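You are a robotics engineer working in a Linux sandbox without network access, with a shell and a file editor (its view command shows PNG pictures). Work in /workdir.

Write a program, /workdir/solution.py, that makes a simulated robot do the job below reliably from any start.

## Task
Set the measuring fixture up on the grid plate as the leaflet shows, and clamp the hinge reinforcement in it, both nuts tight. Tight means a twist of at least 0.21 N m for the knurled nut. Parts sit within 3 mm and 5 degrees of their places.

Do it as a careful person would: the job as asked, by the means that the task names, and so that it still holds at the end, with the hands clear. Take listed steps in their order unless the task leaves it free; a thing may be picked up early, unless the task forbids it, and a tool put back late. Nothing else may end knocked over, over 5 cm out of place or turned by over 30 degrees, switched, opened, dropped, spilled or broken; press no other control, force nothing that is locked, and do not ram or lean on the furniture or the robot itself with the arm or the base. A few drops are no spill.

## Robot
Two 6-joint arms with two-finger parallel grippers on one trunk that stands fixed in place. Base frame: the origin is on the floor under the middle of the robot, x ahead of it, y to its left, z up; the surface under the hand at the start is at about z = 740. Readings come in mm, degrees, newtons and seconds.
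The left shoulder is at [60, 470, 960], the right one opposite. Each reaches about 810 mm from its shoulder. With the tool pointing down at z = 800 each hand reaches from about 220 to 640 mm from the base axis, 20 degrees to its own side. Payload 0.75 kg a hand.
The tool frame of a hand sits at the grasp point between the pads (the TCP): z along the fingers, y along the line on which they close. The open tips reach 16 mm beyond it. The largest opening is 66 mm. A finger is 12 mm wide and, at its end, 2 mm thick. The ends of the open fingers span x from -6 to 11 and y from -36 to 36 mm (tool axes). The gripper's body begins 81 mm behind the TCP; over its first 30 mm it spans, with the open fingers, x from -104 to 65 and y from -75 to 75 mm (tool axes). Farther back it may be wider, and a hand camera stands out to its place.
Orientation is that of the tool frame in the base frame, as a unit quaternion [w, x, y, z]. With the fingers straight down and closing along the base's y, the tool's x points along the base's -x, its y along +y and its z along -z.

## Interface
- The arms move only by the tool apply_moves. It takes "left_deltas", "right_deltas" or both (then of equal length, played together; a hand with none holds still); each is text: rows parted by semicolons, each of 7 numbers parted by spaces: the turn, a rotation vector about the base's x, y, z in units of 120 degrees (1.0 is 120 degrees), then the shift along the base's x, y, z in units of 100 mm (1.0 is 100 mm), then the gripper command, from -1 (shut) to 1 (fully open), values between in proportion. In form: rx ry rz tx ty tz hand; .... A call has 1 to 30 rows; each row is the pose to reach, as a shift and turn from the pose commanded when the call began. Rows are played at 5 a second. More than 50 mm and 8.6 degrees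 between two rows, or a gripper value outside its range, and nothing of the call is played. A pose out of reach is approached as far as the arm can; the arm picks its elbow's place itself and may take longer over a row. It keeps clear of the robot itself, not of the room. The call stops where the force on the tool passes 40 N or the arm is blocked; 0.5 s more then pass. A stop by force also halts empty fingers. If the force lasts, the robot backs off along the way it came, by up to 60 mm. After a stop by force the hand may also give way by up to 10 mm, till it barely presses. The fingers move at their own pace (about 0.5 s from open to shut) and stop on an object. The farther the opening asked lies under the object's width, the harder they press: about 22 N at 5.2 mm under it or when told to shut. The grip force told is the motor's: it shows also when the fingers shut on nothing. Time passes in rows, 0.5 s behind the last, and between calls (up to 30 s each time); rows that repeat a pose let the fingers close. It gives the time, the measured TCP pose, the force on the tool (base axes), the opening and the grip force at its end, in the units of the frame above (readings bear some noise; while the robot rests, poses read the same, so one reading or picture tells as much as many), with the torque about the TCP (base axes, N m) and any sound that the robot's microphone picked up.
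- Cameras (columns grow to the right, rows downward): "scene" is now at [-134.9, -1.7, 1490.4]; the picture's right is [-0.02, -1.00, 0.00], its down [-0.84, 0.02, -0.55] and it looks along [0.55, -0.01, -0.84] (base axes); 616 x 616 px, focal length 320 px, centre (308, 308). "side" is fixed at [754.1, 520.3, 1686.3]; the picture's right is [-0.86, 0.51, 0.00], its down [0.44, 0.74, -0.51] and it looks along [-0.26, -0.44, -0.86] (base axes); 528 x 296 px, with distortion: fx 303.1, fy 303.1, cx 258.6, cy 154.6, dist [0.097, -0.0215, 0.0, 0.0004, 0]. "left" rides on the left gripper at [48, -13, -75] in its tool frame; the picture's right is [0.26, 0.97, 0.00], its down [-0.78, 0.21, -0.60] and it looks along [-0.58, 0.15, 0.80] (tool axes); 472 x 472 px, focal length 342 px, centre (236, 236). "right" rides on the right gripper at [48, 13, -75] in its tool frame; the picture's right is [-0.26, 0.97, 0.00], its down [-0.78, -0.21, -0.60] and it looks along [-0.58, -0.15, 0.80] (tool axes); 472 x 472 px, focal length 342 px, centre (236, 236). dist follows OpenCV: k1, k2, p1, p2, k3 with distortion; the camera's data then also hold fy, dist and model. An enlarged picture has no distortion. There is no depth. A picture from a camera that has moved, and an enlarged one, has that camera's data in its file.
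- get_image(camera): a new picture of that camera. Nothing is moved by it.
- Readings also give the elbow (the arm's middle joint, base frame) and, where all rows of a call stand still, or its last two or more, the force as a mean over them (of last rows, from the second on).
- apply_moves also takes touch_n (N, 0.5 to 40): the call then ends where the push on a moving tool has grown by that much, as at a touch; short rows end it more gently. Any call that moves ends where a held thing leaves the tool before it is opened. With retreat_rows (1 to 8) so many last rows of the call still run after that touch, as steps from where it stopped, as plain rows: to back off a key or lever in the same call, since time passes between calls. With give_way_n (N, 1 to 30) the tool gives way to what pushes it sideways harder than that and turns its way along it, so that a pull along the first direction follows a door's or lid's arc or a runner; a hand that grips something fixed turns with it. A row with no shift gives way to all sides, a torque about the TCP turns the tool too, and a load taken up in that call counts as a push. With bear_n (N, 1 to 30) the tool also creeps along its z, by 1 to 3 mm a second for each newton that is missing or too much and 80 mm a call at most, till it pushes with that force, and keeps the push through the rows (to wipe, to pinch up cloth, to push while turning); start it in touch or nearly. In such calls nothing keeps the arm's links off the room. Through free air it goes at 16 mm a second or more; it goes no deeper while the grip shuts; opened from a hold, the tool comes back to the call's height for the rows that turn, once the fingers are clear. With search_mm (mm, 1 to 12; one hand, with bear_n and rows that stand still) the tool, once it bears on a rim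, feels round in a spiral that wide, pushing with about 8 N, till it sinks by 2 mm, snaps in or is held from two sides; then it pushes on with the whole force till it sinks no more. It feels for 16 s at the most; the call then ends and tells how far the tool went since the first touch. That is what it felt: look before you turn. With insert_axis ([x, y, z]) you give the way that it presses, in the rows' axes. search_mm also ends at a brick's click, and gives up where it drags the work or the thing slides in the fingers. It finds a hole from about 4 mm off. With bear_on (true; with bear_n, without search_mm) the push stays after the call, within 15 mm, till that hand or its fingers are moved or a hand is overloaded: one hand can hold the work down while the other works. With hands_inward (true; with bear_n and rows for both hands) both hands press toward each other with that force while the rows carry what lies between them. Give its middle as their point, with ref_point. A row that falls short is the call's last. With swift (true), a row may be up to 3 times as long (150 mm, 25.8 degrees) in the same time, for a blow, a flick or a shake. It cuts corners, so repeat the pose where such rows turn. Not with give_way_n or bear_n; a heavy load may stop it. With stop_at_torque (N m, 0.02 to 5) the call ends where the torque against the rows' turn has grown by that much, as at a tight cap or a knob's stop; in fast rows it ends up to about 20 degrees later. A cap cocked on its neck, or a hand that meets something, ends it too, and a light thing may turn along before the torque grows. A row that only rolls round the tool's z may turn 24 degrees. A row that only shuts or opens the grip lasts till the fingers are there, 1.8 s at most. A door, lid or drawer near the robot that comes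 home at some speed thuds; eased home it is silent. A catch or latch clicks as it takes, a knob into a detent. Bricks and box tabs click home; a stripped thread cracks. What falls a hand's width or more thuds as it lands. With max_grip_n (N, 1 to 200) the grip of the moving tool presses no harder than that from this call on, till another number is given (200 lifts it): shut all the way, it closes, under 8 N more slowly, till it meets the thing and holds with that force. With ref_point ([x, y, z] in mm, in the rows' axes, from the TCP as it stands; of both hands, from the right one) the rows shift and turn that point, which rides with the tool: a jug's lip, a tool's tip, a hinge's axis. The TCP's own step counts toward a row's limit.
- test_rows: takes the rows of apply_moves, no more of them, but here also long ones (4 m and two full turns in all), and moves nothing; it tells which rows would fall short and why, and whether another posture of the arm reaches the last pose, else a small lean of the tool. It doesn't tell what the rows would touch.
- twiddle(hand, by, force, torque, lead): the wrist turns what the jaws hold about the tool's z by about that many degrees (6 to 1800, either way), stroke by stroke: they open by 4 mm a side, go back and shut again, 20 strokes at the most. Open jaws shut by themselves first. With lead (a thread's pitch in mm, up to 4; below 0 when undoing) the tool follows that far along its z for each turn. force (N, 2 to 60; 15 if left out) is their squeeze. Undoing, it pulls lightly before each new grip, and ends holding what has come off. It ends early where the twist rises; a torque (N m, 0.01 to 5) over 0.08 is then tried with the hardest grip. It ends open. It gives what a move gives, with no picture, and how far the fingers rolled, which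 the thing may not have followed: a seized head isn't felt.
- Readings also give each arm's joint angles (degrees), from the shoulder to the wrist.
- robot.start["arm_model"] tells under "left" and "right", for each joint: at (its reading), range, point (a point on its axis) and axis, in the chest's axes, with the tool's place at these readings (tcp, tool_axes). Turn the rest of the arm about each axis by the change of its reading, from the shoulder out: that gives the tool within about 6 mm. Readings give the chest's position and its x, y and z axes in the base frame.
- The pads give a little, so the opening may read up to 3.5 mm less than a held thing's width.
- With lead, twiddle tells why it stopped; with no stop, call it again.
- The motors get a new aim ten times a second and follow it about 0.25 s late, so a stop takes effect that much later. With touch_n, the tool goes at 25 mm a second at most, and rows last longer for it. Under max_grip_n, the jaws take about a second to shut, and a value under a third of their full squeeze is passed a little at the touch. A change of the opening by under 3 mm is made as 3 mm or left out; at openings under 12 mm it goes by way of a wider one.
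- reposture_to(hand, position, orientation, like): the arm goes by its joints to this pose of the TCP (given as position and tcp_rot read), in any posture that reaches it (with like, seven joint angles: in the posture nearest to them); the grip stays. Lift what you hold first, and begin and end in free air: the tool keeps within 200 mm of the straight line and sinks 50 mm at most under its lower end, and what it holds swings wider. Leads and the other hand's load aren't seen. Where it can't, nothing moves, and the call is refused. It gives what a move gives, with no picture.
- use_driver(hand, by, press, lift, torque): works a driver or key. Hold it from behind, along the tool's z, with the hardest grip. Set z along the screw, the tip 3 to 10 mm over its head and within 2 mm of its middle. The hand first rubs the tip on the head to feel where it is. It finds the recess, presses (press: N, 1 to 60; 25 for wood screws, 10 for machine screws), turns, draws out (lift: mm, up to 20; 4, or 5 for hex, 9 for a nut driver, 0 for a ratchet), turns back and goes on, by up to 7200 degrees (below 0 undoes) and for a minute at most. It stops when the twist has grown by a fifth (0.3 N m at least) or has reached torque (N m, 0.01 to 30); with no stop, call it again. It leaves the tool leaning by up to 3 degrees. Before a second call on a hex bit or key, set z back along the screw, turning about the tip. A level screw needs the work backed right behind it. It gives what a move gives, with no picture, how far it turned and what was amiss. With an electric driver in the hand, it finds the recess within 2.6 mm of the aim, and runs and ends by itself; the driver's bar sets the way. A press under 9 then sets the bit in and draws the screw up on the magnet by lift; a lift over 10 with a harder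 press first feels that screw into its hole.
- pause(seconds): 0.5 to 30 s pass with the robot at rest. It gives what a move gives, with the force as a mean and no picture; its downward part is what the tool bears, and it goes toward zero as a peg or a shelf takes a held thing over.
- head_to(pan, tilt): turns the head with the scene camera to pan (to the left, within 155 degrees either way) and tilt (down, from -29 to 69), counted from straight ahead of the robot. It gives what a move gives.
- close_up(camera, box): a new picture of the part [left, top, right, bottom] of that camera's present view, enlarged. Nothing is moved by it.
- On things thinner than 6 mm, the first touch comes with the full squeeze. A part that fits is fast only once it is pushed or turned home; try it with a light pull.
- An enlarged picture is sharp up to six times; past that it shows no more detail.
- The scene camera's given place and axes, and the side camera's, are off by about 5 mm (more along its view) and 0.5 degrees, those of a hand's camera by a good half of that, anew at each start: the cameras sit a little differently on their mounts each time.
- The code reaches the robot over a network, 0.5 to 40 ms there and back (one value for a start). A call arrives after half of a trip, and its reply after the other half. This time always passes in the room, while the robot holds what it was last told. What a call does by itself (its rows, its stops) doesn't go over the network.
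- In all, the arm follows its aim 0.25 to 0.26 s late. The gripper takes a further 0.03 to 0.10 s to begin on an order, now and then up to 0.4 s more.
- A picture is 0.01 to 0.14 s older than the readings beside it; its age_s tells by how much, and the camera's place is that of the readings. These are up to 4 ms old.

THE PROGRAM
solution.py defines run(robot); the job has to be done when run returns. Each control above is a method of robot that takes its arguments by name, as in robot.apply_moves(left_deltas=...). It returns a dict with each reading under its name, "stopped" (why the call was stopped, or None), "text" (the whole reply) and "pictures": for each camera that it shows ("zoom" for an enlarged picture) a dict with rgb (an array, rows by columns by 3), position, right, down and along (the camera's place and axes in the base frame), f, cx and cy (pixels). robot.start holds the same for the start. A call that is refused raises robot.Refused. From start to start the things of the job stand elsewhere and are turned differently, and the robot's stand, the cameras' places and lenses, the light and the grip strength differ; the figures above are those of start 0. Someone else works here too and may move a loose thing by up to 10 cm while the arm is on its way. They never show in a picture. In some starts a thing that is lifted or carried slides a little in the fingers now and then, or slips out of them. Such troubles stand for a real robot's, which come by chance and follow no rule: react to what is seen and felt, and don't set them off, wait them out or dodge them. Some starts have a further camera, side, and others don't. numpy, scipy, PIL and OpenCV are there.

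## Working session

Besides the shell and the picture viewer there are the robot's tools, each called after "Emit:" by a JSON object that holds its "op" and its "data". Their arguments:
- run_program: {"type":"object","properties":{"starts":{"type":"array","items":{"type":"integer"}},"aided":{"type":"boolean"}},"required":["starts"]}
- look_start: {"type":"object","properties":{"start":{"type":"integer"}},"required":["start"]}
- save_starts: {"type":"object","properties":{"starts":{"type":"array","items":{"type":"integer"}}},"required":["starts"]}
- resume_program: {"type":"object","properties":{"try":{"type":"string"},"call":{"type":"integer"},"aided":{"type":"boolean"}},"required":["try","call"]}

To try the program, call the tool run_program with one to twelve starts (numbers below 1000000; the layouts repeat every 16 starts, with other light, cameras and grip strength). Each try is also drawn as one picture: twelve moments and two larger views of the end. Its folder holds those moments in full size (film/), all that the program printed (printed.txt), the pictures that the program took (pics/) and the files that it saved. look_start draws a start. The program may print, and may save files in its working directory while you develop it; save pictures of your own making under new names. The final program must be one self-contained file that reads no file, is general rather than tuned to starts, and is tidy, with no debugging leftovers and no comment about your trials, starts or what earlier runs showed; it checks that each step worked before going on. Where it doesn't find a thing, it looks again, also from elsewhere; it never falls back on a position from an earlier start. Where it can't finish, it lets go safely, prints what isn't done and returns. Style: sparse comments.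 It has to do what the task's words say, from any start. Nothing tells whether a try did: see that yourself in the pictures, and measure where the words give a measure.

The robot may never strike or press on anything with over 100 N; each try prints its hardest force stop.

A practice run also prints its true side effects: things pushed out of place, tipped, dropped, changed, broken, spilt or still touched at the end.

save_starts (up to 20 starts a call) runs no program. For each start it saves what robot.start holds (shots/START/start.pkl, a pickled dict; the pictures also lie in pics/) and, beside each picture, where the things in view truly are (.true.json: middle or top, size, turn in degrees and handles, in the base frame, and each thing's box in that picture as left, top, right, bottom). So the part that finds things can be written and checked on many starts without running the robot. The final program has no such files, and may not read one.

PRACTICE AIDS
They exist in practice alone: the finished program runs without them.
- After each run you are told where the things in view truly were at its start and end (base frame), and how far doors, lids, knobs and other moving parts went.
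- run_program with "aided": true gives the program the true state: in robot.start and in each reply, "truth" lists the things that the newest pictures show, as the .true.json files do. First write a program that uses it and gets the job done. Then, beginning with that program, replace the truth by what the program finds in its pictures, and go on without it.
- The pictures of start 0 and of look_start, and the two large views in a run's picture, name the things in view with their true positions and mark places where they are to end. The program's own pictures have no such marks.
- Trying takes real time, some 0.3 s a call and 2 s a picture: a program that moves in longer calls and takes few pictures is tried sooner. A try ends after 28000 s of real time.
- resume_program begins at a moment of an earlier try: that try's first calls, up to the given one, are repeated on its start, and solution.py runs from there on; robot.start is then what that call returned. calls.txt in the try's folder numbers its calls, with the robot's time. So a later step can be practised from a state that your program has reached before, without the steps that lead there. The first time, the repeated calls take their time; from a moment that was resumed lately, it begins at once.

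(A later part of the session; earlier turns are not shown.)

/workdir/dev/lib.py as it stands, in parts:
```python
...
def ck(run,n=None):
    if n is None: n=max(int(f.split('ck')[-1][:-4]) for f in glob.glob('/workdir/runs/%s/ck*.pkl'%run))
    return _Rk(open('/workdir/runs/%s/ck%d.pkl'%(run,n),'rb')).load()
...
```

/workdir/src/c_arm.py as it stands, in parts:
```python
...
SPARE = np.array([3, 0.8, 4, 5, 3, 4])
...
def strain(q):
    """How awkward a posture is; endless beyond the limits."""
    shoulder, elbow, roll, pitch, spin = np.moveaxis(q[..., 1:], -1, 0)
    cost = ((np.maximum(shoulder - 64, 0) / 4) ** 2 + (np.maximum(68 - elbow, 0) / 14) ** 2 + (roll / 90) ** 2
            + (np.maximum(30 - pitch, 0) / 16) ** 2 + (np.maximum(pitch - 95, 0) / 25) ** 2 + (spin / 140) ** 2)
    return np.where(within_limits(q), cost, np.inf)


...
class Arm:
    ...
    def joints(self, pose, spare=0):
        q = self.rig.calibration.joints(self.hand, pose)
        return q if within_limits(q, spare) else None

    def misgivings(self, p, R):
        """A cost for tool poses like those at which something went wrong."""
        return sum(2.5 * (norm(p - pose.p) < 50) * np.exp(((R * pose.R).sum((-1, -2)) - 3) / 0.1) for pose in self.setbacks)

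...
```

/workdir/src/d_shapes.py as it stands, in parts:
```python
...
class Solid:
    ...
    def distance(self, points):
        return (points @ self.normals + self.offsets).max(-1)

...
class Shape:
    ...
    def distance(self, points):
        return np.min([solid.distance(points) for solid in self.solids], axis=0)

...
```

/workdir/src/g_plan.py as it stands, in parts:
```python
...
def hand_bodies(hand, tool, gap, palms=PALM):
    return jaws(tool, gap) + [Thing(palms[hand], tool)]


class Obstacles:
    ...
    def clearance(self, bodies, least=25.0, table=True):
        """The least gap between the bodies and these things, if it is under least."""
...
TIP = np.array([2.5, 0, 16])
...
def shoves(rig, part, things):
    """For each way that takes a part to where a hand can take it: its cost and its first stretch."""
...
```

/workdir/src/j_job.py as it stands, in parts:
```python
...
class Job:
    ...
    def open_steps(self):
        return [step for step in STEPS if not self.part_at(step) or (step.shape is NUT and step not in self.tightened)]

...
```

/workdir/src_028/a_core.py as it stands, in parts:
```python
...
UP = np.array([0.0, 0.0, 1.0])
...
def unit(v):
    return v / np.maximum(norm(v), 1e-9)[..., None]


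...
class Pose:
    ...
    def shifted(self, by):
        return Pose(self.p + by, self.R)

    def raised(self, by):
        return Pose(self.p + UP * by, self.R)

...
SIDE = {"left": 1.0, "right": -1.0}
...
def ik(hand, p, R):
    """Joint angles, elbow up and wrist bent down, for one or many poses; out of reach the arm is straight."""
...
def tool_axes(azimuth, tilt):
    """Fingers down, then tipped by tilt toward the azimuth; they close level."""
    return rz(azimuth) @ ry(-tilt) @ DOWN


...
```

```bash
cd /workdir; cat src/g_plan.py
```

```text
# ---------------------------------------------------------------- keeping clear

HOVER = 60.0
JAW_PLAY = 12.0
SWEEP = {hand: Shape("sweep", [Solid(np.vstack([solid.corners, solid.corners - UP * HOVER])) for solid in palm.solids[:4]],
                     step=4.0) for hand, palm in PALM.items()}


def hand_bodies(hand, tool, gap, palms=PALM):
    return jaws(tool, gap) + [Thing(palms[hand], tool)]


class Obstacles:
    def __init__(self, things):
        self.bulky = [thing for thing in things if thing.shape.step >= 3] + [Thing(BODY, Pose())]
        self.points = np.vstack([thing.pose(thing.shape.skin) for thing in things if thing.shape.step < 3] + [UP])

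    def clearance(self, bodies, least=25.0, table=True):
        """The least gap between the bodies and these things, if it is under least."""
        for body in bodies:
            skin = body.pose(body.shape.skin)
            low, high = skin.min(0) - least, skin.max(0) + least
            near = self.points[((self.points > low) & (self.points < high)).all(1)]
            gaps = [body.distance(near).min()] if len(near) else []
            gaps += [thing.distance(skin).min() for thing in self.bulky
                     if thing.distance(body.middle) < body.shape.size + least]
            least = min([least] + gaps + [skin[:, 2].min() - TABLE] * table)
            if least < 0:
                break
        return least


def route(arm, goal, things, load=None):
    """Joint angles that take the hand, and what it holds, clear of the things to the goal."""
    hand, calibration, obstacles = arm.hand, arm.rig.calibration, Obstacles(things)
    if goal is None:
        raise Trouble("the %s hand cannot reach" % hand)

    def room(q):
        tool = calibration.tool(hand, q)
        bodies = hand_bodies(hand, tool, arm.gap) + ([Thing(load.shape, tool * load.pose)] if load else [])
        return tool.p, obstacles.clearance(bodies)

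    ends, checked = [room(arm.q), room(goal)], {}

    def line(a, b, step):
        stops = [a, *arm.by_turns(a, b), b]
        return [q for start, end in zip(stops, stops[1:]) for q in joint_line(hand, start, end, step)]

    def clear(a, b, wanted):
        key = (a.tobytes(), b.tobytes(), wanted)
        if key not in checked:
            checked[key] = all(gap >= min(wanted, *(own - 1.5 + wanted / 130 * norm(at - end) for end, own in ends))
                               for at, gap in map(room, line(a, b, 14)))
        return checked[key]

    def detours(q):
        tool = calibration.tool(hand, q)
        back = unit((SHOULDER[hand] - tool.p) * [1, 1, 0])
        vias = [(rise + pull, arm.joints(tool.shifted(UP * rise + back * pull), SPARE))
                for rise, pull in ((30, 4), (60, 10), (100, 20), (60, 60), (150, 40), (110, 130), (220, 100), (170, 220))]
        return [(0, q)] + [via for via in vias if via[1] is not None]

    pairs = sorted(itertools.product(detours(arm.q), detours(goal)), key=lambda pair: pair[0][0] + pair[1][0])
    for wanted, ((_, first), (_, second)) in itertools.product((20, 12, 6), pairs):
        legs = [(a, b) for a, b in ((arm.q, first), (second, goal), (first, second)) if a is not b]
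        if all(clear(a, b, wanted) for a, b in legs):
            stops = [arm.q, first, second, goal]
            return [q for a, b in zip(stops, stops[1:]) if a is not b for q in line(a, b, 24 if load else 40) + [b]]
    raise Trouble("no clear way for the %s hand" % hand)


# ---------------------------------------------------------------- ways to hold a part

TIP = np.array([2.5, 0, 16])
PAD_FACE = Solid(np.vstack([box((-2, 7), (-1, 1), (15,)), box((-9, 13), (-1, 1), (-12,))]))
EXTREMES = np.vstack([box((-2, 7), (-13, 13), (16,)), box((-112,), (-24, 24), (-92,)), box((-23, 23), (-75, 75), (-72,)),
                      box((56,), (-12, 12), (-69,)), box((65,), (-12, 12), (-82,))])


@dataclass(eq=False)
class Hold:
    tool: Pose
    width: float
    cost: float


def handles(shape):
    """Where the jaws can close: their turn about z, the width, the middle plane's touching points, anchors, cost."""
    def barrel(width, low, high, cost=0.0):
        anchors = [high - 2, high - 5, low + 2] if high - low < 12 else [high - 5, high - 13, (low + high) / 2 - 3, low + 6]
        return 0, width, box((0,), (0,), np.arange(low + 0.5, high)), box((0,), (0,), anchors), cost

    if shape is FINGER:
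        return [(0, 22, box(np.arange(-45.5, 0), (0,), np.arange(0.5, 10)), box((-38, -24, -10), (0,), (6.5, 9)), 0)]
    if shape is HINGE:
        return [(90, 24, box((0,), np.arange(-12.5, 25), np.arange(2.5, 17)), box((0,), (-5, 4, 15), (10, 14)), 0),
                (0, 44, box(np.arange(-8.5, 9), (6,), np.arange(2.5, 17)), box((-4, 0, 4), (6,), (10, 14)), 0.3)]
    if shape is SPHERE:
        return [barrel(18, 14, 31), (0, 25, box((-3, 3), (0,), (56, 62)), box((0,), (0,), (59,)), 0.3)]
    return [barrel(*{GOLD: (22, 14, 43), BLUE: (22, 14, 63), PAD: (18, 10, 19.5), PIN: (18, 10, 20), NUT: (28, 4, 15.5),
                     BLACK_SPACER: (20, 1, 41), WHITE_SPACER: (20, 1, 61)}[shape])]


def bearing_span(points):
    """Over what length the pads bear on these points, given in the tool's frame."""
    touching = points[PAD_FACE.distance(points * [1, 0, 1]) < 0]
    return 3.5 * norm(touching.std(0)) if len(touching) > 2 else 0


def neck_holds():
    """A pin can also be pinched just above its head, with the corners of the fingertips."""
    for tilt in (*range(-60, -19, 5), *range(20, 61, 5)):
        R = tool_axes(0, tilt)
        corner = R @ [7 if tilt < 0 else -2, 0, 16]
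        yield Hold(Pose([1.2, 0, 20.7] - corner, R), 10, 5.0)


@functools.cache
def holds_of(shape):
    """Holds in the part's frame; those of a turned part are tried at all spins about its axis."""
    turned, holds = isinstance(shape, Turned), list(neck_holds()) if shape is PIN else []
    tilts, flips = (range(-180, 180, 5), (0,)) if turned else (range(-60, 61, 5), (0, 180))
    for yaw, width, face, anchors, cost in handles(shape):
        depths = (3, 8, 11, 13.5) if shape in (PAD, PIN, NUT) else (3, 9, 13)
        for flip, tilt, anchor, depth in itertools.product(flips, tilts, anchors, depths):
            R = tool_axes(yaw + flip, tilt)
            tool = Pose(anchor - R @ [2.5, 0, depth], R)
            if abs(tilt) <= 60 and anchor[2] == anchors[:, 2].max() and np.ptp(face[:, 2]) > 7:
                tool = tool.raised(max(0, face[:, 2].min() + 2 - tool(EXTREMES[:4])[:, 2].min()))
            span = bearing_span(tool.local(face))
            skin = shape.skin[abs(tool.local(shape.skin)[:, 1]) > width / 2 + 0.3]
            bodies = [(jaw, skin) for jaw in jaws(tool, width) + jaws(tool, width + JAW_PLAY) if len(skin)]
            bodies += [(Thing(palm, tool), shape.skin) for palm in PALM.values()]
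            if span >= 4.5 and all(body.distance(points).min() > 1.5 for body, points in bodies):
                lever = norm(np.cross(anchor - shape.middle, UP)) / 30
                holds.append(Hold(tool, width, cost + (6 / span) ** 2 + (depth / 25) ** 2 + lever ** 2))
    return holds


def spins_of(shape):
    return np.array([rz(spin) for spin in (range(0, 360, 10) if isinstance(shape, Turned) else (0,))])


# ---------------------------------------------------------------- planning a part's way

BLOCKED = 9.0


@dataclass(eq=False)
class Stop:
    """Where a part is taken, or let go to sink by drop; it comes free of it when raised by depth.

    A part that lies askew by some degrees is turned into this pose by the closing jaws.
    With shove, the part is not let go here but moved on by that much, to push another one."""
    pose: Pose
    depth: float = 0.0
    toll: float = 0.0
    drop: float = 0.0
    seats: tuple = ()
    skew: float = 0.0
    shove: np.ndarray = None
    shoved: Thing = None

    @property
    def seat(self):
        return self.pose.raised(-self.drop)

    def opening(self, width):
        return min(OPEN, width + JAW_PLAY + 0.5 * abs(self.skew))


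@dataclass(eq=False)
class Leg:
    hand: str
    hold: Hold
    pick: Pose
    place: Pose
    start: Stop
    stop: Stop


@dataclass(eq=False)
class Way:
    """The legs of a part, the room that they need, and the loose parts that stand in it."""
    cost: float
    part: Thing
    legs: list = ()
    room: list = ()
    blockers: list = ()


def split_loose(things):
    return [thing for thing in things if not thing.loose], [thing for thing in things if thing.loose]


class Planner:
    """Finds the cheapest chain of picks and placings, checking clearances only where they matter."""

    def __init__(self, rig, part, things, holds=None):
        self.rig, self.part, self.shape = rig, part, part.shape
        self.things = [thing for thing in things if thing is not part]
        self.holds, self.spins = holds or holds_of(part.shape), spins_of(part.shape)
        self.R = self.spins @ np.array([hold.tool.R for hold in self.holds])[:, None]
        self.p = np.einsum("sij,hj->hsi", self.spins, [hold.tool.p for hold in self.holds])
        self.hold_costs = np.array([hold.cost for hold in self.holds])
        self.costs, self.least, self.confirmed, self.surroundings = {}, {}, set(), {}

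    def rate(self, stop):
        """Lower bounds on the cost of each hand, hold and spin at a stop."""
        if stop not in self.costs:
            down = -self.R[..., 2] @ stop.pose.R[2]
            sideways = abs(self.R[..., 1] @ stop.pose.R[2])
            able = (down > 0.45) & (sideways < 0.45)
            R, p = stop.pose.R @ self.R[able], stop.pose(self.p[able])
            floor = stop.pose(self.shape.corners)[:, 2].min() + (stop.depth if self.shape in PEGS else 0)
            heights = R[:, 2] @ EXTREMES.T + p[:, 2:]
            height = heights[:, :4].min(1) - floor
            fixed = 2.2 * (1 - down[able]) + 8 * sideways[able] ** 2 + (np.maximum(3.5 - height, 0) / 2.5) ** 2
            fixed[(height < 1.3) | (heights[:, 4:].min(1) < TABLE + 2)] = np.inf
            self.costs[stop] = np.full((2, *able.shape), np.inf, np.float32)
            for k, hand in enumerate(SIDE):
                self.costs[stop][k][able] = fixed + strain(ik(hand, p, R)) + self.rig.arms[hand].misgivings(p, R)
            self.least[stop] = self.costs[stop].min(2)
        return self.least[stop]

    def approach(self, stop, hand, tool, width):
        """The cost of the tight spots at this pose, the pose from which the open hand best comes in, and its bodies."""
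        arm, best = self.rig.arms[hand], (np.inf, None, [])
        tools = [tool.shifted(stop.shove * t) for t in (0, 0.33, 0.67, 1)] if stop.shoved else [tool]
        if any(arm.joints(pose, SPARE) is None for pose in tools + [tool.raised(stop.depth + 16)]):
            return best
        if stop not in self.surroundings:
            near = [thing for thing in self.things if thing.distance(stop.pose.p) < 330]
            seats = [thing for thing in near if thing in stop.seats or thing.shape is PLATE]
            fixed, loose = split_loose([thing for thing in near if thing not in seats])
            self.surroundings[stop] = Obstacles(seats + [self.part] * bool(stop.skew)), Obstacles(fixed), Obstacles(loose)
        seats, fixed, loose = self.surroundings[stop]
        for cost, palms, hover in ((0.7, PALM, tool.raised(0.8 * HOVER)), (0, SWEEP, tool * Pose(-UP * HOVER))):
            bodies = [body for pose in tools for body in hand_bodies(hand, pose, stop.opening(width), palms)]
            gap = fixed.clearance(bodies, 8, table=False)
            if gap < 2 or seats.clearance(bodies[:2], 2) < 1 or seats.clearance(bodies[2:], 4) < 3:
                break
            spare = loose.clearance(bodies, 9, table=False)
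            cost += (8 - gap) ** 2 / 12 + (BLOCKED if spare < 3 else (9 - spare) ** 2 / 10)
            if cost < best[0] and arm.joints(hover, SPARE) is not None:
                best = cost, hover, bodies
        return best

    def tool(self, stop, k, h):
        spin = self.costs[stop][k, h].argmin()
        return stop.pose * Pose(self.p[h, spin], self.R[h, spin]), spin

    def confirm(self, stop, k, h):
        """Checks the best spin of a hold; True if that was done before."""
        tool, spin = self.tool(stop, k, h)
        if (stop, k, h, spin) in self.confirmed:
            return True
        self.confirmed.add((stop, k, h, spin))
        self.costs[stop][k, h, spin] += self.approach(stop, list(SIDE)[k], tool, self.holds[h].width)[0]
        self.least[stop][k, h] = self.costs[stop][k, h].min()
        return False

    def best_at(self, stops, limit=np.inf, hand=None):
        """The cheapest way to hold the part at one of the stops: its cost, and a leg that ends there."""
        barred = np.array([[0 if hand in (None, own) else np.inf] for own in SIDE])
        costs = np.array([self.rate(stop) + stop.toll + self.hold_costs + barred for stop in stops])
        while costs.size and costs.min() < limit:
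            s, k, h = np.unravel_index(costs.argmin(), costs.shape)
            if self.confirm(stops[s], k, h):
                return costs[s, k, h], Leg(list(SIDE)[k], self.holds[h], None, self.tool(stops[s], k, h)[0], None, stops[s])
            costs[s, k, h] = self.least[stops[s]][k, h] + stops[s].toll + self.hold_costs[h]
        return np.inf, None

    def cheapest(self, stops, table, first, last):
        """The best chain by the bounds as they stand: its cost and its (from, hand and hold, to).

        The stops before first are starts, those from last on are goals."""
        tolls, own = np.array([stop.toll for stop in stops]), np.tile(self.hold_costs, 2)
        sources, arrive, best, steps = np.arange(first), tolls, (np.inf, 0, 0), []
        while len(sources) and len(steps) < 4:
            leaving = table[sources] + arrive[sources, None]
            totals = table + (leaving.min(0) + own)
            steps.append((totals.argmin(1), sources[leaving.argmin(0)]))
            arrive = totals.min(1) + tolls
            best = min(best, (arrive[last:].min(), len(steps), last + arrive[last:].argmin()))
            sources = first + np.flatnonzero(arrive[first:last] < best[0])
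        chain, at = [], best[2]
        for chosen, sources in steps[:best[1]][::-1]:
            chain.insert(0, (sources[chosen[at]], chosen[at], at))
            at = chain[0][0]
        return best[0], chain

    def search(self, starts, stations, goals, limit=np.inf):
        """The best way that costs less than the limit."""
        stops = starts + stations + goals
        table = np.array([self.rate(stop).ravel() for stop in stops])
        for _ in range(900 if goals else 0):
            cost, chain = self.cheapest(stops, table, len(starts), len(starts + stations))
            if not cost < limit:
                break
            ends = [(s, *divmod(column, len(self.holds))) for a, column, b in chain for s in (a, b)]
            if all([self.confirm(stops[s], k, h) for s, k, h in ends]):
                tools = [self.tool(stops[s], k, h)[0] for s, k, h in ends]
                return self.way(cost, [Leg(list(SIDE)[k], self.holds[h], *tools[2 * n:2 * n + 2], stops[a], stops[b])
                                       for n, ((a, k, h), (b, _, _)) in enumerate(zip(ends[::2], ends[1::2]))])
            for s, k, h in ends:
                for near in np.argsort(self.least[stops[s]][k] + self.hold_costs)[:5].tolist() + [h] * 8:
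                    if np.isfinite(self.least[stops[s]][k, near]):
                        self.confirm(stops[s], k, near)
                table[s] = self.least[stops[s]].ravel()
        return Way(np.inf, self.part)

    def way(self, cost, legs):
        room = [body for leg in legs for stop, tool in ((leg.start, leg.pick), (leg.stop, leg.place))
                for body in self.approach(stop, leg.hand, tool, leg.hold.width)[2]]
        room += [Thing(self.shape, stop.pose.raised(rise)) for leg in legs for rise in (0, 20)
                 for stop in [leg.stop] + [leg.start] * bool(leg.start.skew)]
        room = [Thing(body.shape, body.pose, placed=True) for body in room]
        blockers = [thing for thing in self.things if thing.loose and Obstacles([thing]).clearance(room, 4, table=False) < 3]
        return Way(cost, self.part, legs, room, blockers)


def with_room(shape, stops, things, least):
    """The stops at which the part keeps clear of what is fixed; a loose part in its way costs a toll."""
    fixed, loose = map(Obstacles, split_loose(things))
    kept = []
    for stop in stops:
        bodies = [Thing(shape, stop.pose.raised(rise)) for rise in (stop.depth + 10 * bool(stop.depth), 30)]
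        if fixed.clearance(bodies, least + 1, table=False) > least:
            spare = loose.clearance(bodies + [Thing(shape, stop.pose)], 12, table=False)
            stop.toll += BLOCKED if spare < 3 else (12 - spare) ** 2 / 20
            kept.append(stop)
    return kept


def starts_of(part, things):
    """The part as it lies, end for end if that looks the same, and as the jaws could turn it."""
    shape, poses = part.shape, [part.pose]
    if shape in REVERSIBLE and isinstance(shape, Turned):
        poses.append(part.pose * Pose(UP * shape.height, rx(180)))
    stops = [Stop(pose, part.depth, seats=tuple(thing for thing in things if part.depth and thing.placed
                                                and thing.distance(part.pose.p) < 12)) for pose in poses]
    if part.depth or (isinstance(shape, Turned) and not 45 < part.pose.lean < 135):
        return stops
    pivot = part.pose(handles(shape)[0][2].mean(0))
    skewed = [Stop(pose.turned(rz(skew), pivot), toll=1.5 + (skew / 16) ** 2, skew=skew)
              for pose in poses for skew in (-30, -22, -12, 12, 22, 30)]
    return stops + with_room(shape, skewed, [thing for thing in things if thing is not part], 3)


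def free_spots(shape, things, count):
    """Well spread places on the table with room for a part and a hand around it, and how good each is."""
    spots = box(np.arange(280, 650, 25), np.arange(-550, 551, 25), (TABLE,))
    room = np.min([thing.distance(spots + UP * z) for thing in things for z in (10, 35)], axis=0) - shape.size
    room = np.minimum(room, spots[:, 0] - 235 - shape.size)
    reach = np.array([norm(spots[:, :2] - shoulder[:2]) for shoulder in SHOULDER.values()])
    merit = np.minimum(room, 55) - 0.3 * np.maximum(reach.max(0) - 560, 0).clip(0, 100) - 0.3 * abs(reach.min(0) - 480)
    chosen = []
    for k in np.argsort(-merit):
        if room[k] > 12 and all(norm(spots[k] - spots[other]) > 70 for other in chosen):
            chosen.append(k)
    return [(spots[k], ((55 - min(room[k], 55)) / 30) ** 2) for k in chosen[:count]]


def table_stops(shape, things, count=4):
    """Places on the table where a part may be put down."""
    if shape is HINGE:
        spots = [(spot, 0) for spot in box(np.arange(290, 600, 40), np.arange(-480, 481, 40), (TABLE,))
                 if min(thing.distance(spot + 10 * UP) for thing in things if not thing.loose) > 45]
        ways = [(rz(yaw), 4.0) for yaw in range(0, 360, 20)]
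    elif shape is FINGER:
        spots, ways = free_spots(shape, things, count), [(rz(yaw), 4.0) for yaw in range(0, 360, 15)]
    else:
        spots = free_spots(shape, things, count)
        ways = [(np.eye(3), 6.0 if shape in PEGS else 4.0)] + [(rz(yaw) @ lying(shape), 8.0) for yaw in range(0, 360, 30)]
    return with_room(shape, [Stop(resting(shape, R, spot, TABLE), toll=toll + cramped)
                             for spot, cramped in spots for R, toll in ways], things, 8)


def hole_stops(shape, things, plate):
    """The plate's holes that the fixture does not need."""
    needed = np.vstack([*RINGS.values(), GRID[3, [1, 4]]])
    return with_room(shape, [Stop(plate * Pose(hole - UP * PEGS[shape]), PEGS[shape], 4.0)
                             for hole in HOLES if shape in PEGS and norm(needed - hole).min() > 1], things, 8)


def plan(rig, part, things, goals):
    """The best way for a part to one of the goals, if need be by way of places where it is taken anew."""
    planner, others = Planner(rig, part, things), [thing for thing in things if thing is not part]
    starts = starts_of(part, things)
    if planner.best_at(starts)[1] is None:
        return Way(np.inf, part)
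    direct = planner.search(starts, [], goals)
    if direct.cost < 7.5:
        return direct
    stations = table_stops(part.shape, others) + hole_stops(part.shape, others, rig.calibration.plate)
    return min(direct, planner.search(starts, stations, goals, direct.cost), key=lambda way: way.cost)


def shoves(rig, part, things):
    """For each way that takes a part to where a hand can take it: its cost and its first stretch."""
    obstacles, found = Obstacles([thing for thing in things if thing is not part]), []
    planner, least = Planner(rig, part, things, holds_of(part.shape)[::2]), min(6, obstacles.clearance([part], table=False) - 1)
    for way in circle(1, count=24)[1:]:
        options = [(np.inf, 0)]
        for distance in range(20, 190, 20):
            moved = part.pose.shifted(way * distance)
            if obstacles.clearance([Thing(part.shape, moved)], 7, table=False) < least or moved.p[0] > 850:
                break
            if distance / 60 < min(options)[0]:
                options.append((planner.best_at([Stop(moved)], 8)[0] * 1.5 + distance / 60, distance))
        cost, distance = min(options)
        found += [(cost, way * min(distance, 60))] * bool(np.isfinite(cost))
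    return found


def plan_nudge(rig, part, things, shifts):
    """The best way to push a part that no hand can take with the shut fingertips."""
    skin = part.pose(part.shape.skin)
    level, options = skin[:, 2].min(), []
    low = skin[skin[:, 2] < level + 16] - part.middle
    R = np.array([tool_axes(azimuth, tilt) for azimuth in range(0, 360, 15) for tilt in (0, 15, 30, 40, 50)])
    tips = R @ TIP - UP * (3.5 + 4.5 * abs(R[:, 2, :1]))
    for (cost, by), share, run_up, hand in itertools.product(shifts, (0, -0.45, 0.45, -0.8, 0.8), (9, 15), SIDE):
        way = unit(by)
        side = np.cross(UP, way)
        aside = share * abs(low @ side).max()
        touched = low[abs(low @ side - aside) < 4]
        if len(touched):
            start = np.r_[(part.middle + aside * side + way * ((touched @ way).min() - run_up))[:2], level]
            p, shove = start - tips, by + way * (run_up - 3)
            costs = cost + 3 * share ** 2 + run_up / 30 + 1 + R[:, 2, 2] + rig.arms[hand].misgivings(p, R)
            costs += np.maximum(strain(ik(hand, p, R)), strain(ik(hand, p + shove, R)))
            options += [(costs[k], hand, Pose(p[k], R[k]), shove) for k in np.argsort(costs)[:12] if np.isfinite(costs[k])]
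    obstacles, own = Obstacles([thing for thing in things if thing is not part]), Obstacles([part])
    for cost, hand, tool, shove in sorted(options, key=lambda option: option[0]):
        down, along = [tool.raised(rise) for rise in (0, 20, 45)], [tool.shifted(shove * t) for t in (0.33, 0.67, 1)]
        poses = down + along + [along[-1].raised(45)]
        if (all(obstacles.clearance(hand_bodies(hand, pose, 0), 2) >= 2 for pose in poses)
                and all(own.clearance(hand_bodies(hand, pose, 0), 2) >= 2 for pose in down)
                and all(rig.arms[hand].joints(pose, SPARE) is not None for pose in poses)):
            return Way(cost, part, [Leg(hand, None, tool, tool, None, Stop(part.pose, shove=shove, shoved=part))])
    return Way(np.inf, part)


def plan_shove(rig, part, things):
    """The best way to push a part that no hand can take; beyond the fingertips' reach, with a tall part held by its top."""
    points, shifts = part.pose(part.shape.skin), shoves(rig, part, things)
    best = plan_nudge(rig, part, things, shifts)
    centre = part.pose(key_point(part.shape)) * [1, 1, 0] + UP * (TABLE + 4)
    for pusher in things:
        if pusher.loose and pusher is not part and pusher.shape in (WHITE_SPACER, BLUE, SPHERE):
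            goals = []
            for cost, by in shifts:
                behind = points[abs((points - centre) @ np.cross(UP, unit(by))) < 11]
                start = centre + unit(by) * (((behind - centre) @ unit(by)).min() - 17)
                goals.append(Stop(Pose(start), toll=cost + 5, shove=by + 7 * unit(by), shoved=part))
            goals = with_room(pusher.shape, goals, [thing for thing in things if thing not in (part, pusher)], 4)
            way = Planner(rig, pusher, things).search(starts_of(pusher, things), [], goals, best.cost)
            best = way if way.legs and not way.blockers else best
    return best
```

```bash
cd /workdir; cat src/a_core.py
```

```text
"""Sets up the measuring fixture on the grid plate and clamps the hinge reinforcement in it."""
import collections
import contextlib
import copy
import functools
import itertools
from dataclasses import dataclass

import cv2
import numpy as np
from scipy.optimize import least_squares
from scipy.spatial import ConvexHull
from scipy.spatial.transform import Rotation

cv2.setNumThreads(1)

# ---------------------------------------------------------------- geometry (mm, degrees)

UP = np.array([0.0, 0.0, 1.0])
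DOWN = np.diag([-1.0, 1.0, -1.0])
TABLE = 740.0


def rx(deg):
    c, s = np.cos(np.radians(deg)), np.sin(np.radians(deg))
    return np.array([[1, 0, 0], [0, c, -s], [0, s, c]])


def ry(deg):
    c, s = np.cos(np.radians(deg)), np.sin(np.radians(deg))
    return np.array([[c, 0, s], [0, 1, 0], [-s, 0, c]])


def rz(deg):
    c, s = np.cos(np.radians(deg)), np.sin(np.radians(deg))
    return np.array([[c, -s, 0], [s, c, 0], [0, 0, 1]])


def turn(vector):
    return cv2.Rodrigues(np.radians(np.asarray(vector, float)))[0]


def turn_of(R):
    return Rotation.from_matrix(R).as_rotvec(degrees=True)


def norm(v):
    return np.linalg.norm(v, axis=-1)


def unit(v):
    return v / np.maximum(norm(v), 1e-9)[..., None]


def across(v, way):
    return v - (v @ way) * way


def wrap(deg):
    return (deg + 180) % 360 - 180


def heading(v):
    return np.degrees(np.arctan2(v[1], v[0]))


def between(a, b):
    """The shortest turn that takes direction a to direction b."""
    axis = np.cross(a, b)
    return turn(unit(axis) * np.degrees(np.arctan2(norm(axis), a @ b)))


def orthonormal(M):
    u, _, v = np.linalg.svd(M)
    return u @ v


class Pose:
    def __init__(self, p=(0, 0, 0), R=None):
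        self.p = np.array(p, float)
        self.R = np.eye(3) if R is None else R

    def __mul__(self, other):
        return Pose(self.p + self.R @ other.p, self.R @ other.R)

    def __call__(self, points):
        return np.asarray(points, float) @ self.R.T + self.p

    def inv(self):
        return Pose(-self.R.T @ self.p, self.R.T)

    def local(self, points):
        return (np.asarray(points, float) - self.p) @ self.R

    def shifted(self, by):
        return Pose(self.p + by, self.R)

    def raised(self, by):
        return Pose(self.p + UP * by, self.R)

    def turned(self, R, about):
        return Pose(about + R @ (self.p - about), R @ self.R)

    def nudged(self, v):
        """Moved by a shift v[:3] and a turn v[3:], both in its own axes."""
        return self * Pose(v[:3], turn(v[3:]))

    @property
    def yaw(self):
        return heading(self.R[:, 0])

    @property
    def lean(self):
        return np.degrees(np.arccos(np.clip(self.R[2, 2], -1, 1)))


# ---------------------------------------------------------------- the arms' kinematics

SIDE = {"left": 1.0, "right": -1.0}
SHOULDER = {h: np.array([60.0, 470.0 * s, 960.0]) for h, s in SIDE.items()}
UPPER_ARM, FOREARM, HAND = np.array([59.55, 0.0, 300.0]), 300.0, 199.74
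FLANGE = np.array([[0.0, 0, 1], [0, 1, 0], [-1, 0, 0]])
CAMERA = {h: Pose([48.0, -12.6 * s, -74.6],
                  orthonormal(np.array([[0.2561 * s, -0.776, -0.5764],
                                        [0.9666, 0.206 * s, 0.1524 * s],
                                        [0.0, -0.5962, 0.8028]])))
          for h, s in SIDE.items()}


def chain(hand, q):
    """The tool's pose, and a point on each joint's axis with that axis."""
    s, base = SIDE[hand], SHOULDER[hand]
    R1 = rz(-s * q[0])
    R2 = R1 @ ry(q[1])
    R3 = R2 @ ry(q[2] - 90)
    R4 = R3 @ rx(-s * q[3])
    R5 = R4 @ ry(q[4])
    elbow = base + R2 @ UPPER_ARM
    wrist = elbow + FOREARM * R3[:, 0]
    tool = Pose(wrist + HAND * R5[:, 0], R5 @ rx(-s * q[5]) @ FLANGE)
    axes = np.array([-s * UP, R1[:, 1], R1[:, 1], -s * R3[:, 0], R4[:, 1], -s * R5[:, 0]])
    return tool, np.array([base, base, elbow, elbow, wrist, wrist]), axes


def fk(hand, q):
    return chain(hand, q)[0]


def ik(hand, p, R):
    """Joint angles, elbow up and wrist bent down, for one or many poses; out of reach the arm is straight."""
    s, w = SIDE[hand], p - HAND * R[..., 2] - SHOULDER[hand]
    a, offset = norm(UPPER_ARM), np.arctan2(UPPER_ARM[0], UPPER_ARM[2])
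    c = np.clip(((w * w).sum(-1) - a * a - FOREARM ** 2) / (2 * a * FOREARM), -1, 1)
    q1, q3 = np.arctan2(w[..., 1], w[..., 0]), np.arccos(c) + offset
    q2 = np.arctan2(norm(w[..., :2]), w[..., 2]) - np.arctan2(FOREARM * np.sqrt(1 - c * c), a + FOREARM * c) - offset
    rise = q2 + q3
    forward = np.stack([np.cos(q1) * np.sin(rise), np.sin(q1) * np.sin(rise), np.cos(rise)], -1)
    aside = np.stack([-np.sin(q1), np.cos(q1), 0 * q1], -1)
    M = np.stack([forward, aside, np.cross(forward, aside)], -2) @ R @ FLANGE.T
    return np.degrees(np.stack([-s * q1, q2, q3, -s * np.arctan2(M[..., 1, 0], -M[..., 2, 0]),
                                np.arccos(np.clip(M[..., 0, 0], -1, 1)), -s * np.arctan2(M[..., 0, 1], M[..., 0, 2])], -1))


def jacobian(hand, q):
    """Shift (mm) and turn (degrees) of the tool for one degree of each joint."""
    tool, points, axes = chain(hand, q)
    return np.vstack([np.radians(np.cross(axes, tool.p - points)).T, axes.T])


def gravity_torques(hand, q):
    tool, points, axes = chain(hand, q)
    base, elbow, wrist = points[0], points[2], points[4]
    x, z = tool.R[:, 0], tool.R[:, 2]
    centres = np.array([base + 0.73 * (elbow - base), elbow + 0.35 * (wrist - elbow),
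                        elbow + 0.84 * (wrist - elbow), wrist + 47 * z,
                        wrist + 95 * z - 34 * x, wrist + 150 * z])
    masses = np.array([0.79, 0.32, 0.41, 0.115, 0.42, 0.17])
    carried = np.array([1, 2, 3, 4, 5, 5])[None, :] >= np.arange(6)[:, None]
    levers = ((centres[None] - points[:, None]) * (carried * masses)[..., None]).sum(1)
    return (np.cross(levers, -0.00981 * UP) * axes).sum(1)


def read_pose(reply, hand):
    w, x, y, z = reply[hand + "_tcp_rot"]
    return Pose(reply[hand + "_position"], Rotation.from_quat([x, y, z, w]).as_matrix())


def read_joints(reply, hand):
    """The joint readings, sharpened by the finer reading of the tool's place."""
    q = np.delete(np.array(reply[hand + "_joint angles"], float), 2)
    seen, have = read_pose(reply, hand), fk(hand, q)
    miss = np.r_[seen.p - have.p, turn_of(seen.R @ have.R.T)]
    weights = 1 / np.array([0.1, 0.1, 0.1, 0.05, 0.05, 0.05])
    A = np.vstack([jacobian(hand, q) * weights[:, None], np.eye(6) / 0.05])
    return q + np.linalg.lstsq(A, np.r_[miss * weights, np.zeros(6)], rcond=None)[0]


def tool_axes(azimuth, tilt):
    """Fingers down, then tipped by tilt toward the azimuth; they close level."""
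    return rz(azimuth) @ ry(-tilt) @ DOWN


def azimuth_from(hand, point):
    return heading(np.asarray(point) - SHOULDER[hand])


# ---------------------------------------------------------------- pictures

class View:
    """A picture with the pose of its camera (x right, y down, z along)."""

    def __init__(self, picture):
        self.rgb = np.asarray(picture["rgb"])[..., :3]
        self.f = float(picture["f"])
        self.centre = np.array([picture["cx"], picture["cy"]], float) - 0.5
        self.size = np.array(self.rgb.shape[1::-1])
        axes = np.column_stack([picture["right"], picture["down"], picture["along"]])
        self.pose = Pose(picture["position"], orthonormal(axes))

    def project(self, points, pose=None):
        X = (pose or self.pose).local(points)
        return self.centre + self.f * X[..., :2] / np.maximum(X[..., 2:], 1.0)

    def rays(self, uv):
        xy = (np.asarray(uv, float) - self.centre) / self.f
        return np.concatenate([xy, np.ones_like(xy[..., :1])], -1) @ self.pose.R.T

    def on_level(self, uv, z):
        d = self.rays(uv)
        return self.pose.p + d * ((z - self.pose.p[2]) / np.minimum(d[..., 2], -1e-6))[..., None]

    def inside(self, uv, margin=0):
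        return ((uv >= margin) & (uv <= self.size - 1 - margin)).all(-1)


def sample(image, uv):
    flat = np.asarray(uv, np.float32).reshape(-1, uv.shape[-2], 2)
    values = cv2.remap(image, flat, None, cv2.INTER_LINEAR, borderMode=cv2.BORDER_REPLICATE)
    return values.reshape(uv.shape[:-1] + image.shape[2:])
```

```bash
cd /workdir; cat > dev/n5.py <<'E'
from lib import *
import time,lib
lib.trace=lambda *a,**k:print('  ',*a)
job=ck('028_start23',None); cell=job.cell; rig=cell.rig; things=cell.things
for a in cell.arms.values(): a.burden=0; a.setbacks=[]
step=job.open_steps()[0]; part=[t for t in cell.things if t.shape is step.shape and t.loose][0]
shifts=shoves(rig,part,things); print(part.middle,part.pose.R[:,2],[(round(float(c),1),np.round(b[:2])) for c,b in shifts])
print([(t.shape.name,np.round(t.middle),round(t.pose.yaw)) for t in cell.things if t.distance(part.middle)<130])
skin = part.pose(part.shape.skin)
level, options = skin[:, 2].min(), []
low = skin[skin[:, 2] < level + 16] - part.middle
R = np.array([tool_axes(azimuth, tilt) for azimuth in range(0, 360, 15) for tilt in (0, 15, 30, 40, 50)])
tips = R @ TIP - UP * (3.5 + 4.5 * abs(R[:, 2, :1]))
for (cost, by), share, run_up, hand in itertools.product(shifts, (0, -0.45, 0.45, -0.8, 0.8), (9, 15), SIDE):
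    way = unit(by)
    side = np.cross(UP, way)
    aside = share * abs(low @ side).max()
    touched = low[abs(low @ side - aside) < 4]
    if len(touched):
        start = np.r_[(part.middle + aside * side + way * ((touched @ way).min() - run_up))[:2], level]
        p, shove = start - tips, by + way * (run_up - 3)
        costs = cost + 3 * share ** 2 + run_up / 30 + 1 + R[:, 2, 2] + rig.arms[hand].misgivings(p, R)
        costs += np.maximum(strain(ik(hand, p, R)), strain(ik(hand, p + shove, R)))
        options += [(costs[k], hand, Pose(p[k], R[k]), shove,k,start) for k in np.argsort(costs)[:120] if np.isfinite(costs[k])]
print(len(options))
obstacles, own = Obstacles([thing for thing in things if thing is not part]), Obstacles([part])
cnt=collections.Counter()
res=[]
for cost, hand, tool, shove,k,start in sorted(options, key=lambda option: option[0]):
    down, along = [tool.raised(rise) for rise in (0, 20, 45)], [tool.shifted(shove * t) for t in (0.33, 0.67, 1)]
    poses = down + along + [along[-1].raised(45)]
    a=min(obstacles.clearance(hand_bodies(hand, pose, 0), 5) for pose in poses)
    b=min(own.clearance(hand_bodies(hand, pose, 0), 5) for pose in down)
    c=all(rig.arms[hand].joints(pose, SPARE) is not None for pose in poses)
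    cnt[(a>=2,b>=2,c)]+=1
    res.append((round(min(a,b),1),round(a,1),round(b,1),c,round(cost,1),hand,k//5*15,(0,15,30,40,50)[k%5],np.round(start),np.round(shove)))
    if len(res)>1500: break
print(cnt)
for r in sorted(res,key=lambda r:-r[0])[:12]: print(r)
E
cd dev && time python3 n5.py; ls ../runs/028_start23/ | head
```

```text
[582.01  73.03 751.  ] [1.   0.01 0.  ] [(2.8, array([-60.,   0.])), (3.5, array([-58., -16.])), (7.7, array([-35., -20.])), (12.2, array([-10., -17.])), (11.8, array([ -0., -20.])), (9.7, array([ 28., -28.]))]
[('plate', array([ 534., -131.,  750.]), 0), ('stud', array([609., -56., 781.]), 0), ('wide rack', array([594., 169., 751.]), 0), ('narrow rack', array([464., 169., 751.]), 0), ('gold column', array([559., -56., 768.]), 0), ('blue column', array([582.,  73., 751.]), 1)]
1048
Counter({(np.False_, np.True_, True): 591, (np.False_, np.False_, True): 296, (np.False_, np.True_, False): 99, (np.False_, np.False_, False): 58, (np.True_, np.False_, True): 2, (np.True_, np.False_, False): 2})
(np.float64(-0.9), np.float64(-0.9), np.float64(3.5), True, np.float64(13.6), 'left', np.int64(0), 50, array([542.,  80., 740.]), array([ 33., -33.,   0.]))
(np.float64(-1.3), np.float64(-1.3), np.float64(3.5), True, np.float64(13.8), 'left', np.int64(0), 50, array([537.,  84., 740.]), array([ 37., -37.,   0.]))
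(np.float64(-1.4), np.float64(-1.4), np.float64(3.5), True, np.float64(13.3), 'left', np.int64(345), 40, array([537.,  84., 740.]), array([ 37., -37.,   0.]))
(np.float64(-1.5), np.float64(-1.5), np.float64(3.5), True, np.float64(13.9), 'left', np.int64(345), 30, array([542.,  80., 740.]), array([ 33., -33.,   0.]))
(np.float64(-1.5), np.float64(-1.5), np.float64(3.5), True, np.float64(14.5), 'left', np.int64(345), 50, array([537.,  84., 740.]), array([ 37., -37.,   0.]))
(np.float64(-1.5), np.float64(-1.5), np.float64(3.5), True, np.float64(16.4), 'right', np.int64(60), 50, array([542.,  80., 740.]), array([ 33., -33.,   0.]))
(np.float64(-1.5), np.float64(-1.5), np.float64(3.5), True, np.float64(16.6), 'right', np.int64(60), 50, array([537.,  84., 740.]), array([ 37., -37.,   0.]))
(np.float64(-1.6), np.float64(-1.6), np.float64(3.5), True, np.float64(14.2), 'left', np.int64(345), 50, array([542.,  80., 740.]), array([ 33., -33.,   0.]))
(np.float64(-1.8), np.float64(-1.8), np.float64(3.5), True, np.float64(13.0), 'left', np.int64(345), 40, array([542.,  80., 740.]), array([ 33., -33.,   0.]))
(np.float64(-1.8), np.float64(-1.8), np.float64(3.5), True, np.float64(13.9), 'left', np.int64(330), 40, array([542.,  80., 740.]), array([ 33., -33.,   0.]))
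(np.float64(-1.9), np.float64(-1.9), np.float64(3.5), True, np.float64(14.0), 'left', np.int64(0), 40, array([542.,  80., 740.]), array([ 33., -33.,   0.]))
(np.float64(-1.9), np.float64(-1.9), np.float64(3.5), True, np.float64(14.2), 'left', np.int64(0), 40, array([537.,  84., 740.]), array([ 37., -37.,   0.]))
calls.txt
ck136.pkl
ck173.pkl
ck206.pkl
ck212.pkl
ck218.pkl
ck224.pkl
ck230.pkl
ck236.pkl
ck242.pkl
real	0m9.351s
user	0m9.727s
sys	0m0.124s
```

```bash
cd /workdir; ls runs/028_start23/ | grep -v ck | head; ls runs/028_start23/film | tail -3; cat src/d_shapes.py
```

```text
calls.txt
film
film.png
log.pkl
pics
printed.txt
solution.py
trace.txt
09_354s.png
10_452s.png
11_535s.png


# ---------------------------------------------------------------- the shapes of things

def circle(radius, centre=(0, 0, 0), count=24, start=0.0, end=360.0):
    a = np.radians(np.linspace(start, end, count + 1))
    return np.column_stack([radius * np.cos(a), radius * np.sin(a), 0 * a]) + centre


def box(xs, ys, zs):
    return np.array(list(itertools.product(xs, ys, zs)), float)


def loop(*corners):
    return np.array(corners + corners[:1], float)


def along(line, step):
    """Evenly spaced points on a polyline, and its direction at each."""
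    ends = np.r_[0, np.cumsum(norm(np.diff(line, axis=0)))]
    count = max(1, round(ends[-1] / step))
    at = (np.arange(count) + 0.5) * ends[-1] / count
    points = np.column_stack([np.interp(at, ends, column) for column in line.T])
    return points, unit(np.diff(line, axis=0))[np.searchsorted(ends, at) - 1]


class Solid:
    """The convex hull of some corners."""

    def __init__(self, corners, colour="grey"):
        hull = ConvexHull(corners)
        planes = np.unique(hull.equations.round(4), axis=0)
        self.normals, self.offsets = planes[:, :3].T, planes[:, 3]
        self.corners, self.colour = hull.points[hull.vertices], colour
        self.facets = hull.points[hull.simplices]

    def distance(self, points):
        return (points @ self.normals + self.offsets).max(-1)

    def blocks(self, points, eye, grow):
        start = points @ self.normals + self.offsets - grow
        slope = eye @ self.normals + self.offsets - grow - start
        crossing = -start / np.where(abs(slope) < 1e-9, 1e-9, slope)
        return np.where(slope < 0, crossing, 0).max(1).clip(0) < np.where(slope >= 0, crossing, 1).min(1)

    def skin(self, step):
        """Points all over its surface, about step apart."""
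        points = []
        for facet in self.facets:
            n = int(np.ceil(2 * norm(facet - np.roll(facet, 1, 0)).max() / step))
            i, j = np.triu_indices(n + 1)
            points.append(np.column_stack([i, j - i, n - j]) @ facet / n)
        points = np.vstack(points)
        points = points[np.argsort(-((points @ self.normals + self.offsets) > -0.01).sum(1), kind="stable")]
        return points[np.unique(np.floor(points / step), axis=0, return_index=True)[1]]


class Shape:
    """Convex solids with the lines that show on them; bores are (mouth, way out), holes take pegs."""

    def __init__(self, name, solids, lines=(), step=1.5, bores=(), holes=()):
        self.name, self.solids, self.step = name, solids, step
        self.bores, self.holes = bores, np.reshape(holes, (-1, 3))
        self.corners = np.vstack([solid.corners for solid in solids])
        self.middle = (self.corners.min(0) + self.corners.max(0)) / 2
        self.size = norm(self.corners - self.middle).max()
        self.height = self.corners[:, 2].max()
        self.lines = [along(line, step) for line in lines]
        skins = [solid.skin(3 * step) for solid in solids]
        self.skin = np.vstack(skins)
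        self.patches = np.vstack([0.85 * skin + 0.15 * skin.mean(0) for skin in skins])
        self.colours = np.repeat([solid.colour for solid in solids], [len(skin) for skin in skins])

    def edges(self, eye):
        """Points on its edges, their directions, and how far each can be trusted."""
        return [(points, runs, np.ones(len(points))) for points, runs in self.lines]

    def distance(self, points):
        return np.min([solid.distance(points) for solid in self.solids], axis=0)

    def blocks(self, points, eye, grow=-0.2):
        return np.any([solid.blocks(points, eye, grow) for solid in self.solids], axis=0)


class Turned(Shape):
    """A body of revolution: pieces of (colour, [(radius, height), ...]), bores of (radius, height), a ball."""

    def __init__(self, name, pieces, bores=(), ball=None):
        solids = [Solid(np.vstack([circle(r, UP * z)[1:] for r, z in profile]), colour) for colour, profile in pieces]
        if ball:
            solids.append(Solid(np.vstack([circle(ball[0] * np.cos(a), UP * (ball[1] + ball[0] * np.sin(a)), 12)[1:]
                                           for a in np.radians(np.linspace(-80, 80, 9))]), "white"))
        super().__init__(name, solids, [circle(r, UP * z, 48) for r, z in bores], 1.0,
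                         [(UP * z, UP if z else -UP) for _, z in bores])
        self.ball, self.flanks, self.rims = ball, [], []
        for _, profile in pieces:
            self.flanks += [pair for pair in zip(profile, profile[1:]) if pair[1][1] - pair[0][1] > 1.2]
            runs = unit(np.diff([(0, profile[0][1]), *profile, (0, profile[-1][1])], axis=0))
            for (r, z), pair in zip(profile, zip(runs, runs[1:])):
                points, tangents = along(circle(r, UP * z, 48), self.step)
                faces = [unit(points * [1, 1, 0]) * dz - UP * dr for dr, dz in pair]
                self.rims.append((points, tangents, faces, 0.7 if pair[0] @ pair[1] < 0.3 else 0.15))

    def edges(self, eye):
        lines = []
        for (r0, z0), (r1, z1) in self.flanks:
            cosine = (r0 + (r1 - r0) * (eye[2] - z0) / (z1 - z0)) / max(np.hypot(eye[0], eye[1]), 1e-6)
            for side in (1, -1) if abs(cosine) < 1 else ():
                out = rz(heading(eye) + side * np.degrees(np.arccos(cosine)))[:, 0]
                lines.append(np.array([out * r0 + UP * z0, out * r1 + UP * z1]))
        if self.ball:
            radius, to_eye = self.ball[0], eye - UP * self.ball[1]
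            sine = radius / norm(to_eye)
            rim = circle(radius * np.sqrt(1 - sine ** 2), UP * radius * sine, 48)
            lines.append(rim @ between(UP, unit(to_eye)).T + UP * self.ball[1])
        edges = [(points, runs, np.ones(len(points))) for points, runs in (along(line, self.step) for line in lines)]
        for points, runs, faces, crease in self.rims:
            shown = sum(((eye - points) * face).sum(1) > 0 for face in faces)
            edges.append((points[shown > 0], runs[shown > 0], np.where(shown == 1, 1.0, crease)[shown > 0]))
        return edges + [(points, runs, 0.6 * trust) for points, runs, trust in super().edges(eye)]


def drum(radius, low, high, below=0.0, above=0.0):
    """The profile of a cylinder with chamfered ends."""
    return ([(radius - below, low)] * (below > 0) + [(radius, low + below), (radius, high - above)]
            + [(radius - above, high)] * (above > 0))


def column(name, colour, top):
    return Turned(name, [("grey", drum(5, 0, 14, 1.5)), (colour, drum(11, 14, top, 0, 0.8))], [(4.8, top)])


def sleeve(name, colour, radius, top, chamfer):
    return Turned(name, [(colour, drum(radius, 0, top, chamfer, chamfer))], [(4.8, top), (4.8, 0)])


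def clamp_finger():
    """Its hole is on the z axis, and it points along -x."""
    rims = [np.vstack([circle(11, UP * z, 12, -90, 90), circle(11, (-46, 0, z), 12, 90, 270), [[0, -11, z]]])
            for z in (0, 10)]
    return Shape("clamp finger", [Solid(np.vstack(rims), "orange")], rims + [circle(4.5, UP * z) for z in (0, 10)],
                 bores=[(UP * 10, UP), (UP * 0, -UP)])


def hinge_reinforcement():
    """In the plate's axes when it is in place; z counts from the underside of its low part."""
    bends = [(100, 0), (-25, 0), (-45, 20), (-100, 20)]
    solids = [Solid([(x, y, z + dz) for x in xs for y, z in pair for dz in (0, top)])
              for pair in zip(bends, bends[1:]) for xs, top in (((-43, 43), 2), ((-43, -41), 10))]
    block = [np.vstack([circle(3, (9 * a, 6 + 19 * b, z), 3, start, start + 90)
                        for a, b, start in ((1, 1, 0), (-1, 1, 90), (-1, -1, 180), (1, -1, 270))] + [[[12, 25, z]]])
             for z in (2, 18)]
    lines = [np.array([(x, y, z + dz) for y, z in bends], float) for x, dz in ((43, 0), (43, 2), (-43, 0), (-43, 10))]
    lines += [np.array([(-43, y, z + dz), (43, y, z + dz)], float) for y, z in bends[::3] for dz in (0, 2)]
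    slot = np.vstack([circle(5.3, (-25, -73.5, 22), 12, 0, 180), circle(5.3, (-25, -76.5, 22), 12, 180, 360)])
    lines += block + [slot, circle(5.3, (-25, 75, 2))] + [circle(3.8, (0, y, 18)) for y in (-5, 17)]
    return Shape("hinge reinforcement", solids + [Solid(np.vstack(block), "dark")], lines, 2.0)


def rack(name, xs, ys, border):
    corners = box((-border[0], border[0]), (-border[1], border[1]), (0, 22))
    lines = [loop(*corners[[k, k + 2, k + 6, k + 4]]) for k in (0, 1)]
    holes = box(xs, ys, (22,))
    return Shape(name, [Solid(corners, "black")], lines + [circle(5.8, hole) for hole in holes], 3.0, holes=holes)


GOLD, BLUE = column("gold column", "gold", 44), column("blue column", "blue", 64)
PAD = Turned("rest pad", [("red", drum(4, 0, 10, 1.5)), ("red", drum(9, 10, 20, 0, 0.8))])
PIN = Turned("locating pin", [("grey", drum(4, 0, 10, 1.5)), ("grey", drum(9, 10, 20)),
                              ("grey", [(5, 20), (5, 23), (1.5, 33)])])
SPHERE = Turned("reference sphere", [("black", drum(5, 0, 14, 1.5)), ("black", drum(9, 14, 32, 0, 1)),
                                     ("black", drum(4, 32, 48))], ball=(12.5, 59))
BLACK_SPACER, WHITE_SPACER = sleeve("black spacer", "black", 10, 42, 0.5), sleeve("white spacer", "white", 10, 62, 0.5)
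NUT = Turned("knurled nut", [("brass", drum(9, 0, 4)), ("brass", drum(14, 4, 15.7))], [(5, 15.7), (5, 0)])
FINGER, HINGE = clamp_finger(), hinge_reinforcement()
RACKS = {rack("wide rack", (-30, 30), (-60, 0, 60), (55, 85)): (60, 300),
         rack("narrow rack", (0,), (-75, -25, 25, 75), (20, 95)): (-70, 300)}
LEAFLET = Shape("leaflet", [Solid(np.vstack([box((-3, 160), (-210, 210), (0,)), box((148,), (-210, 210), (260,))]), "white")],
                [loop((-3, -210, 0), (-3, 210, 0), (148, 210, 260), (148, -210, 260))], 8.0)
PARTS = {GOLD: 2, BLUE: 2, PAD: 2, PIN: 2, BLACK_SPACER: 1, WHITE_SPACER: 1, HINGE: 1, FINGER: 2, NUT: 2, SPHERE: 2}
PEGS = {GOLD: 14, BLUE: 14, SPHERE: 14, PAD: 10, PIN: 10}
MASSES = {HINGE: 0.33, SPHERE: 0.1}
REVERSIBLE = (BLACK_SPACER, WHITE_SPACER, FINGER)
STUDS = {"left": GRID[3, 1] + UP * 62, "right": GRID[3, 4] + UP * 82}
PLATE = Shape("plate", [Solid(box((-100, 100), (-150, 150), (-20, 0))), Solid(box((-11, 11), (-172, 172), (-20, -8)))],
              step=30.0, holes=HOLES)
BODY = Shape("robot", [Solid(box((0, 192), (-620, 620), (700, 882)))], step=100.0)
STUD = Turned("stud", [("grey", [(4, -82), (4, 0)])])
JAW = Shape("jaw", [Solid(np.vstack([box((x0, x1), (0, thick), (z,)) for z, x0, x1, thick in (
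    (16, -2, 7, 2.5), (-10, -11, 14, 12), (-52, -27, 27, 22), (-72, -22, 22, 22))]))], step=1.7)
PALM = {hand: Shape("palm", [Solid(box((-23, 23), (-75, 75), (-97, -72))), Solid(box((-42, 18), (-38, 38), (-140, -97))),
                             Solid(box((-112, -42), (-24, 24), (-140, -92))),
                             Solid(CAMERA[hand](box((-8.5, 8.5), (-8.5, 8.5), (-17, 0)))),
                             Solid(box((-24, 24), (-24, 24), (-230, -140)))], step=3.6) for hand in SIDE}


@dataclass(eq=False)
class Thing:
    shape: Shape
    pose: Pose
    score: float = 1.0
    placed: bool = False
    depth: float = 0.0
    vouched: bool = False

    @property
    def middle(self):
        return self.pose(self.shape.middle)

    @property
    def loose(self):
        return self.shape in PARTS and not self.placed

    def distance(self, points):
        return self.shape.distance(self.pose.local(points))


def jaws(tool, gap):
    mirror = np.diag([1.0, -1, 1])
    return [Thing(JAW, tool * Pose([0, gap / 2, 0])), Thing(JAW, tool * Pose([0, -gap / 2, 0], mirror))]
```

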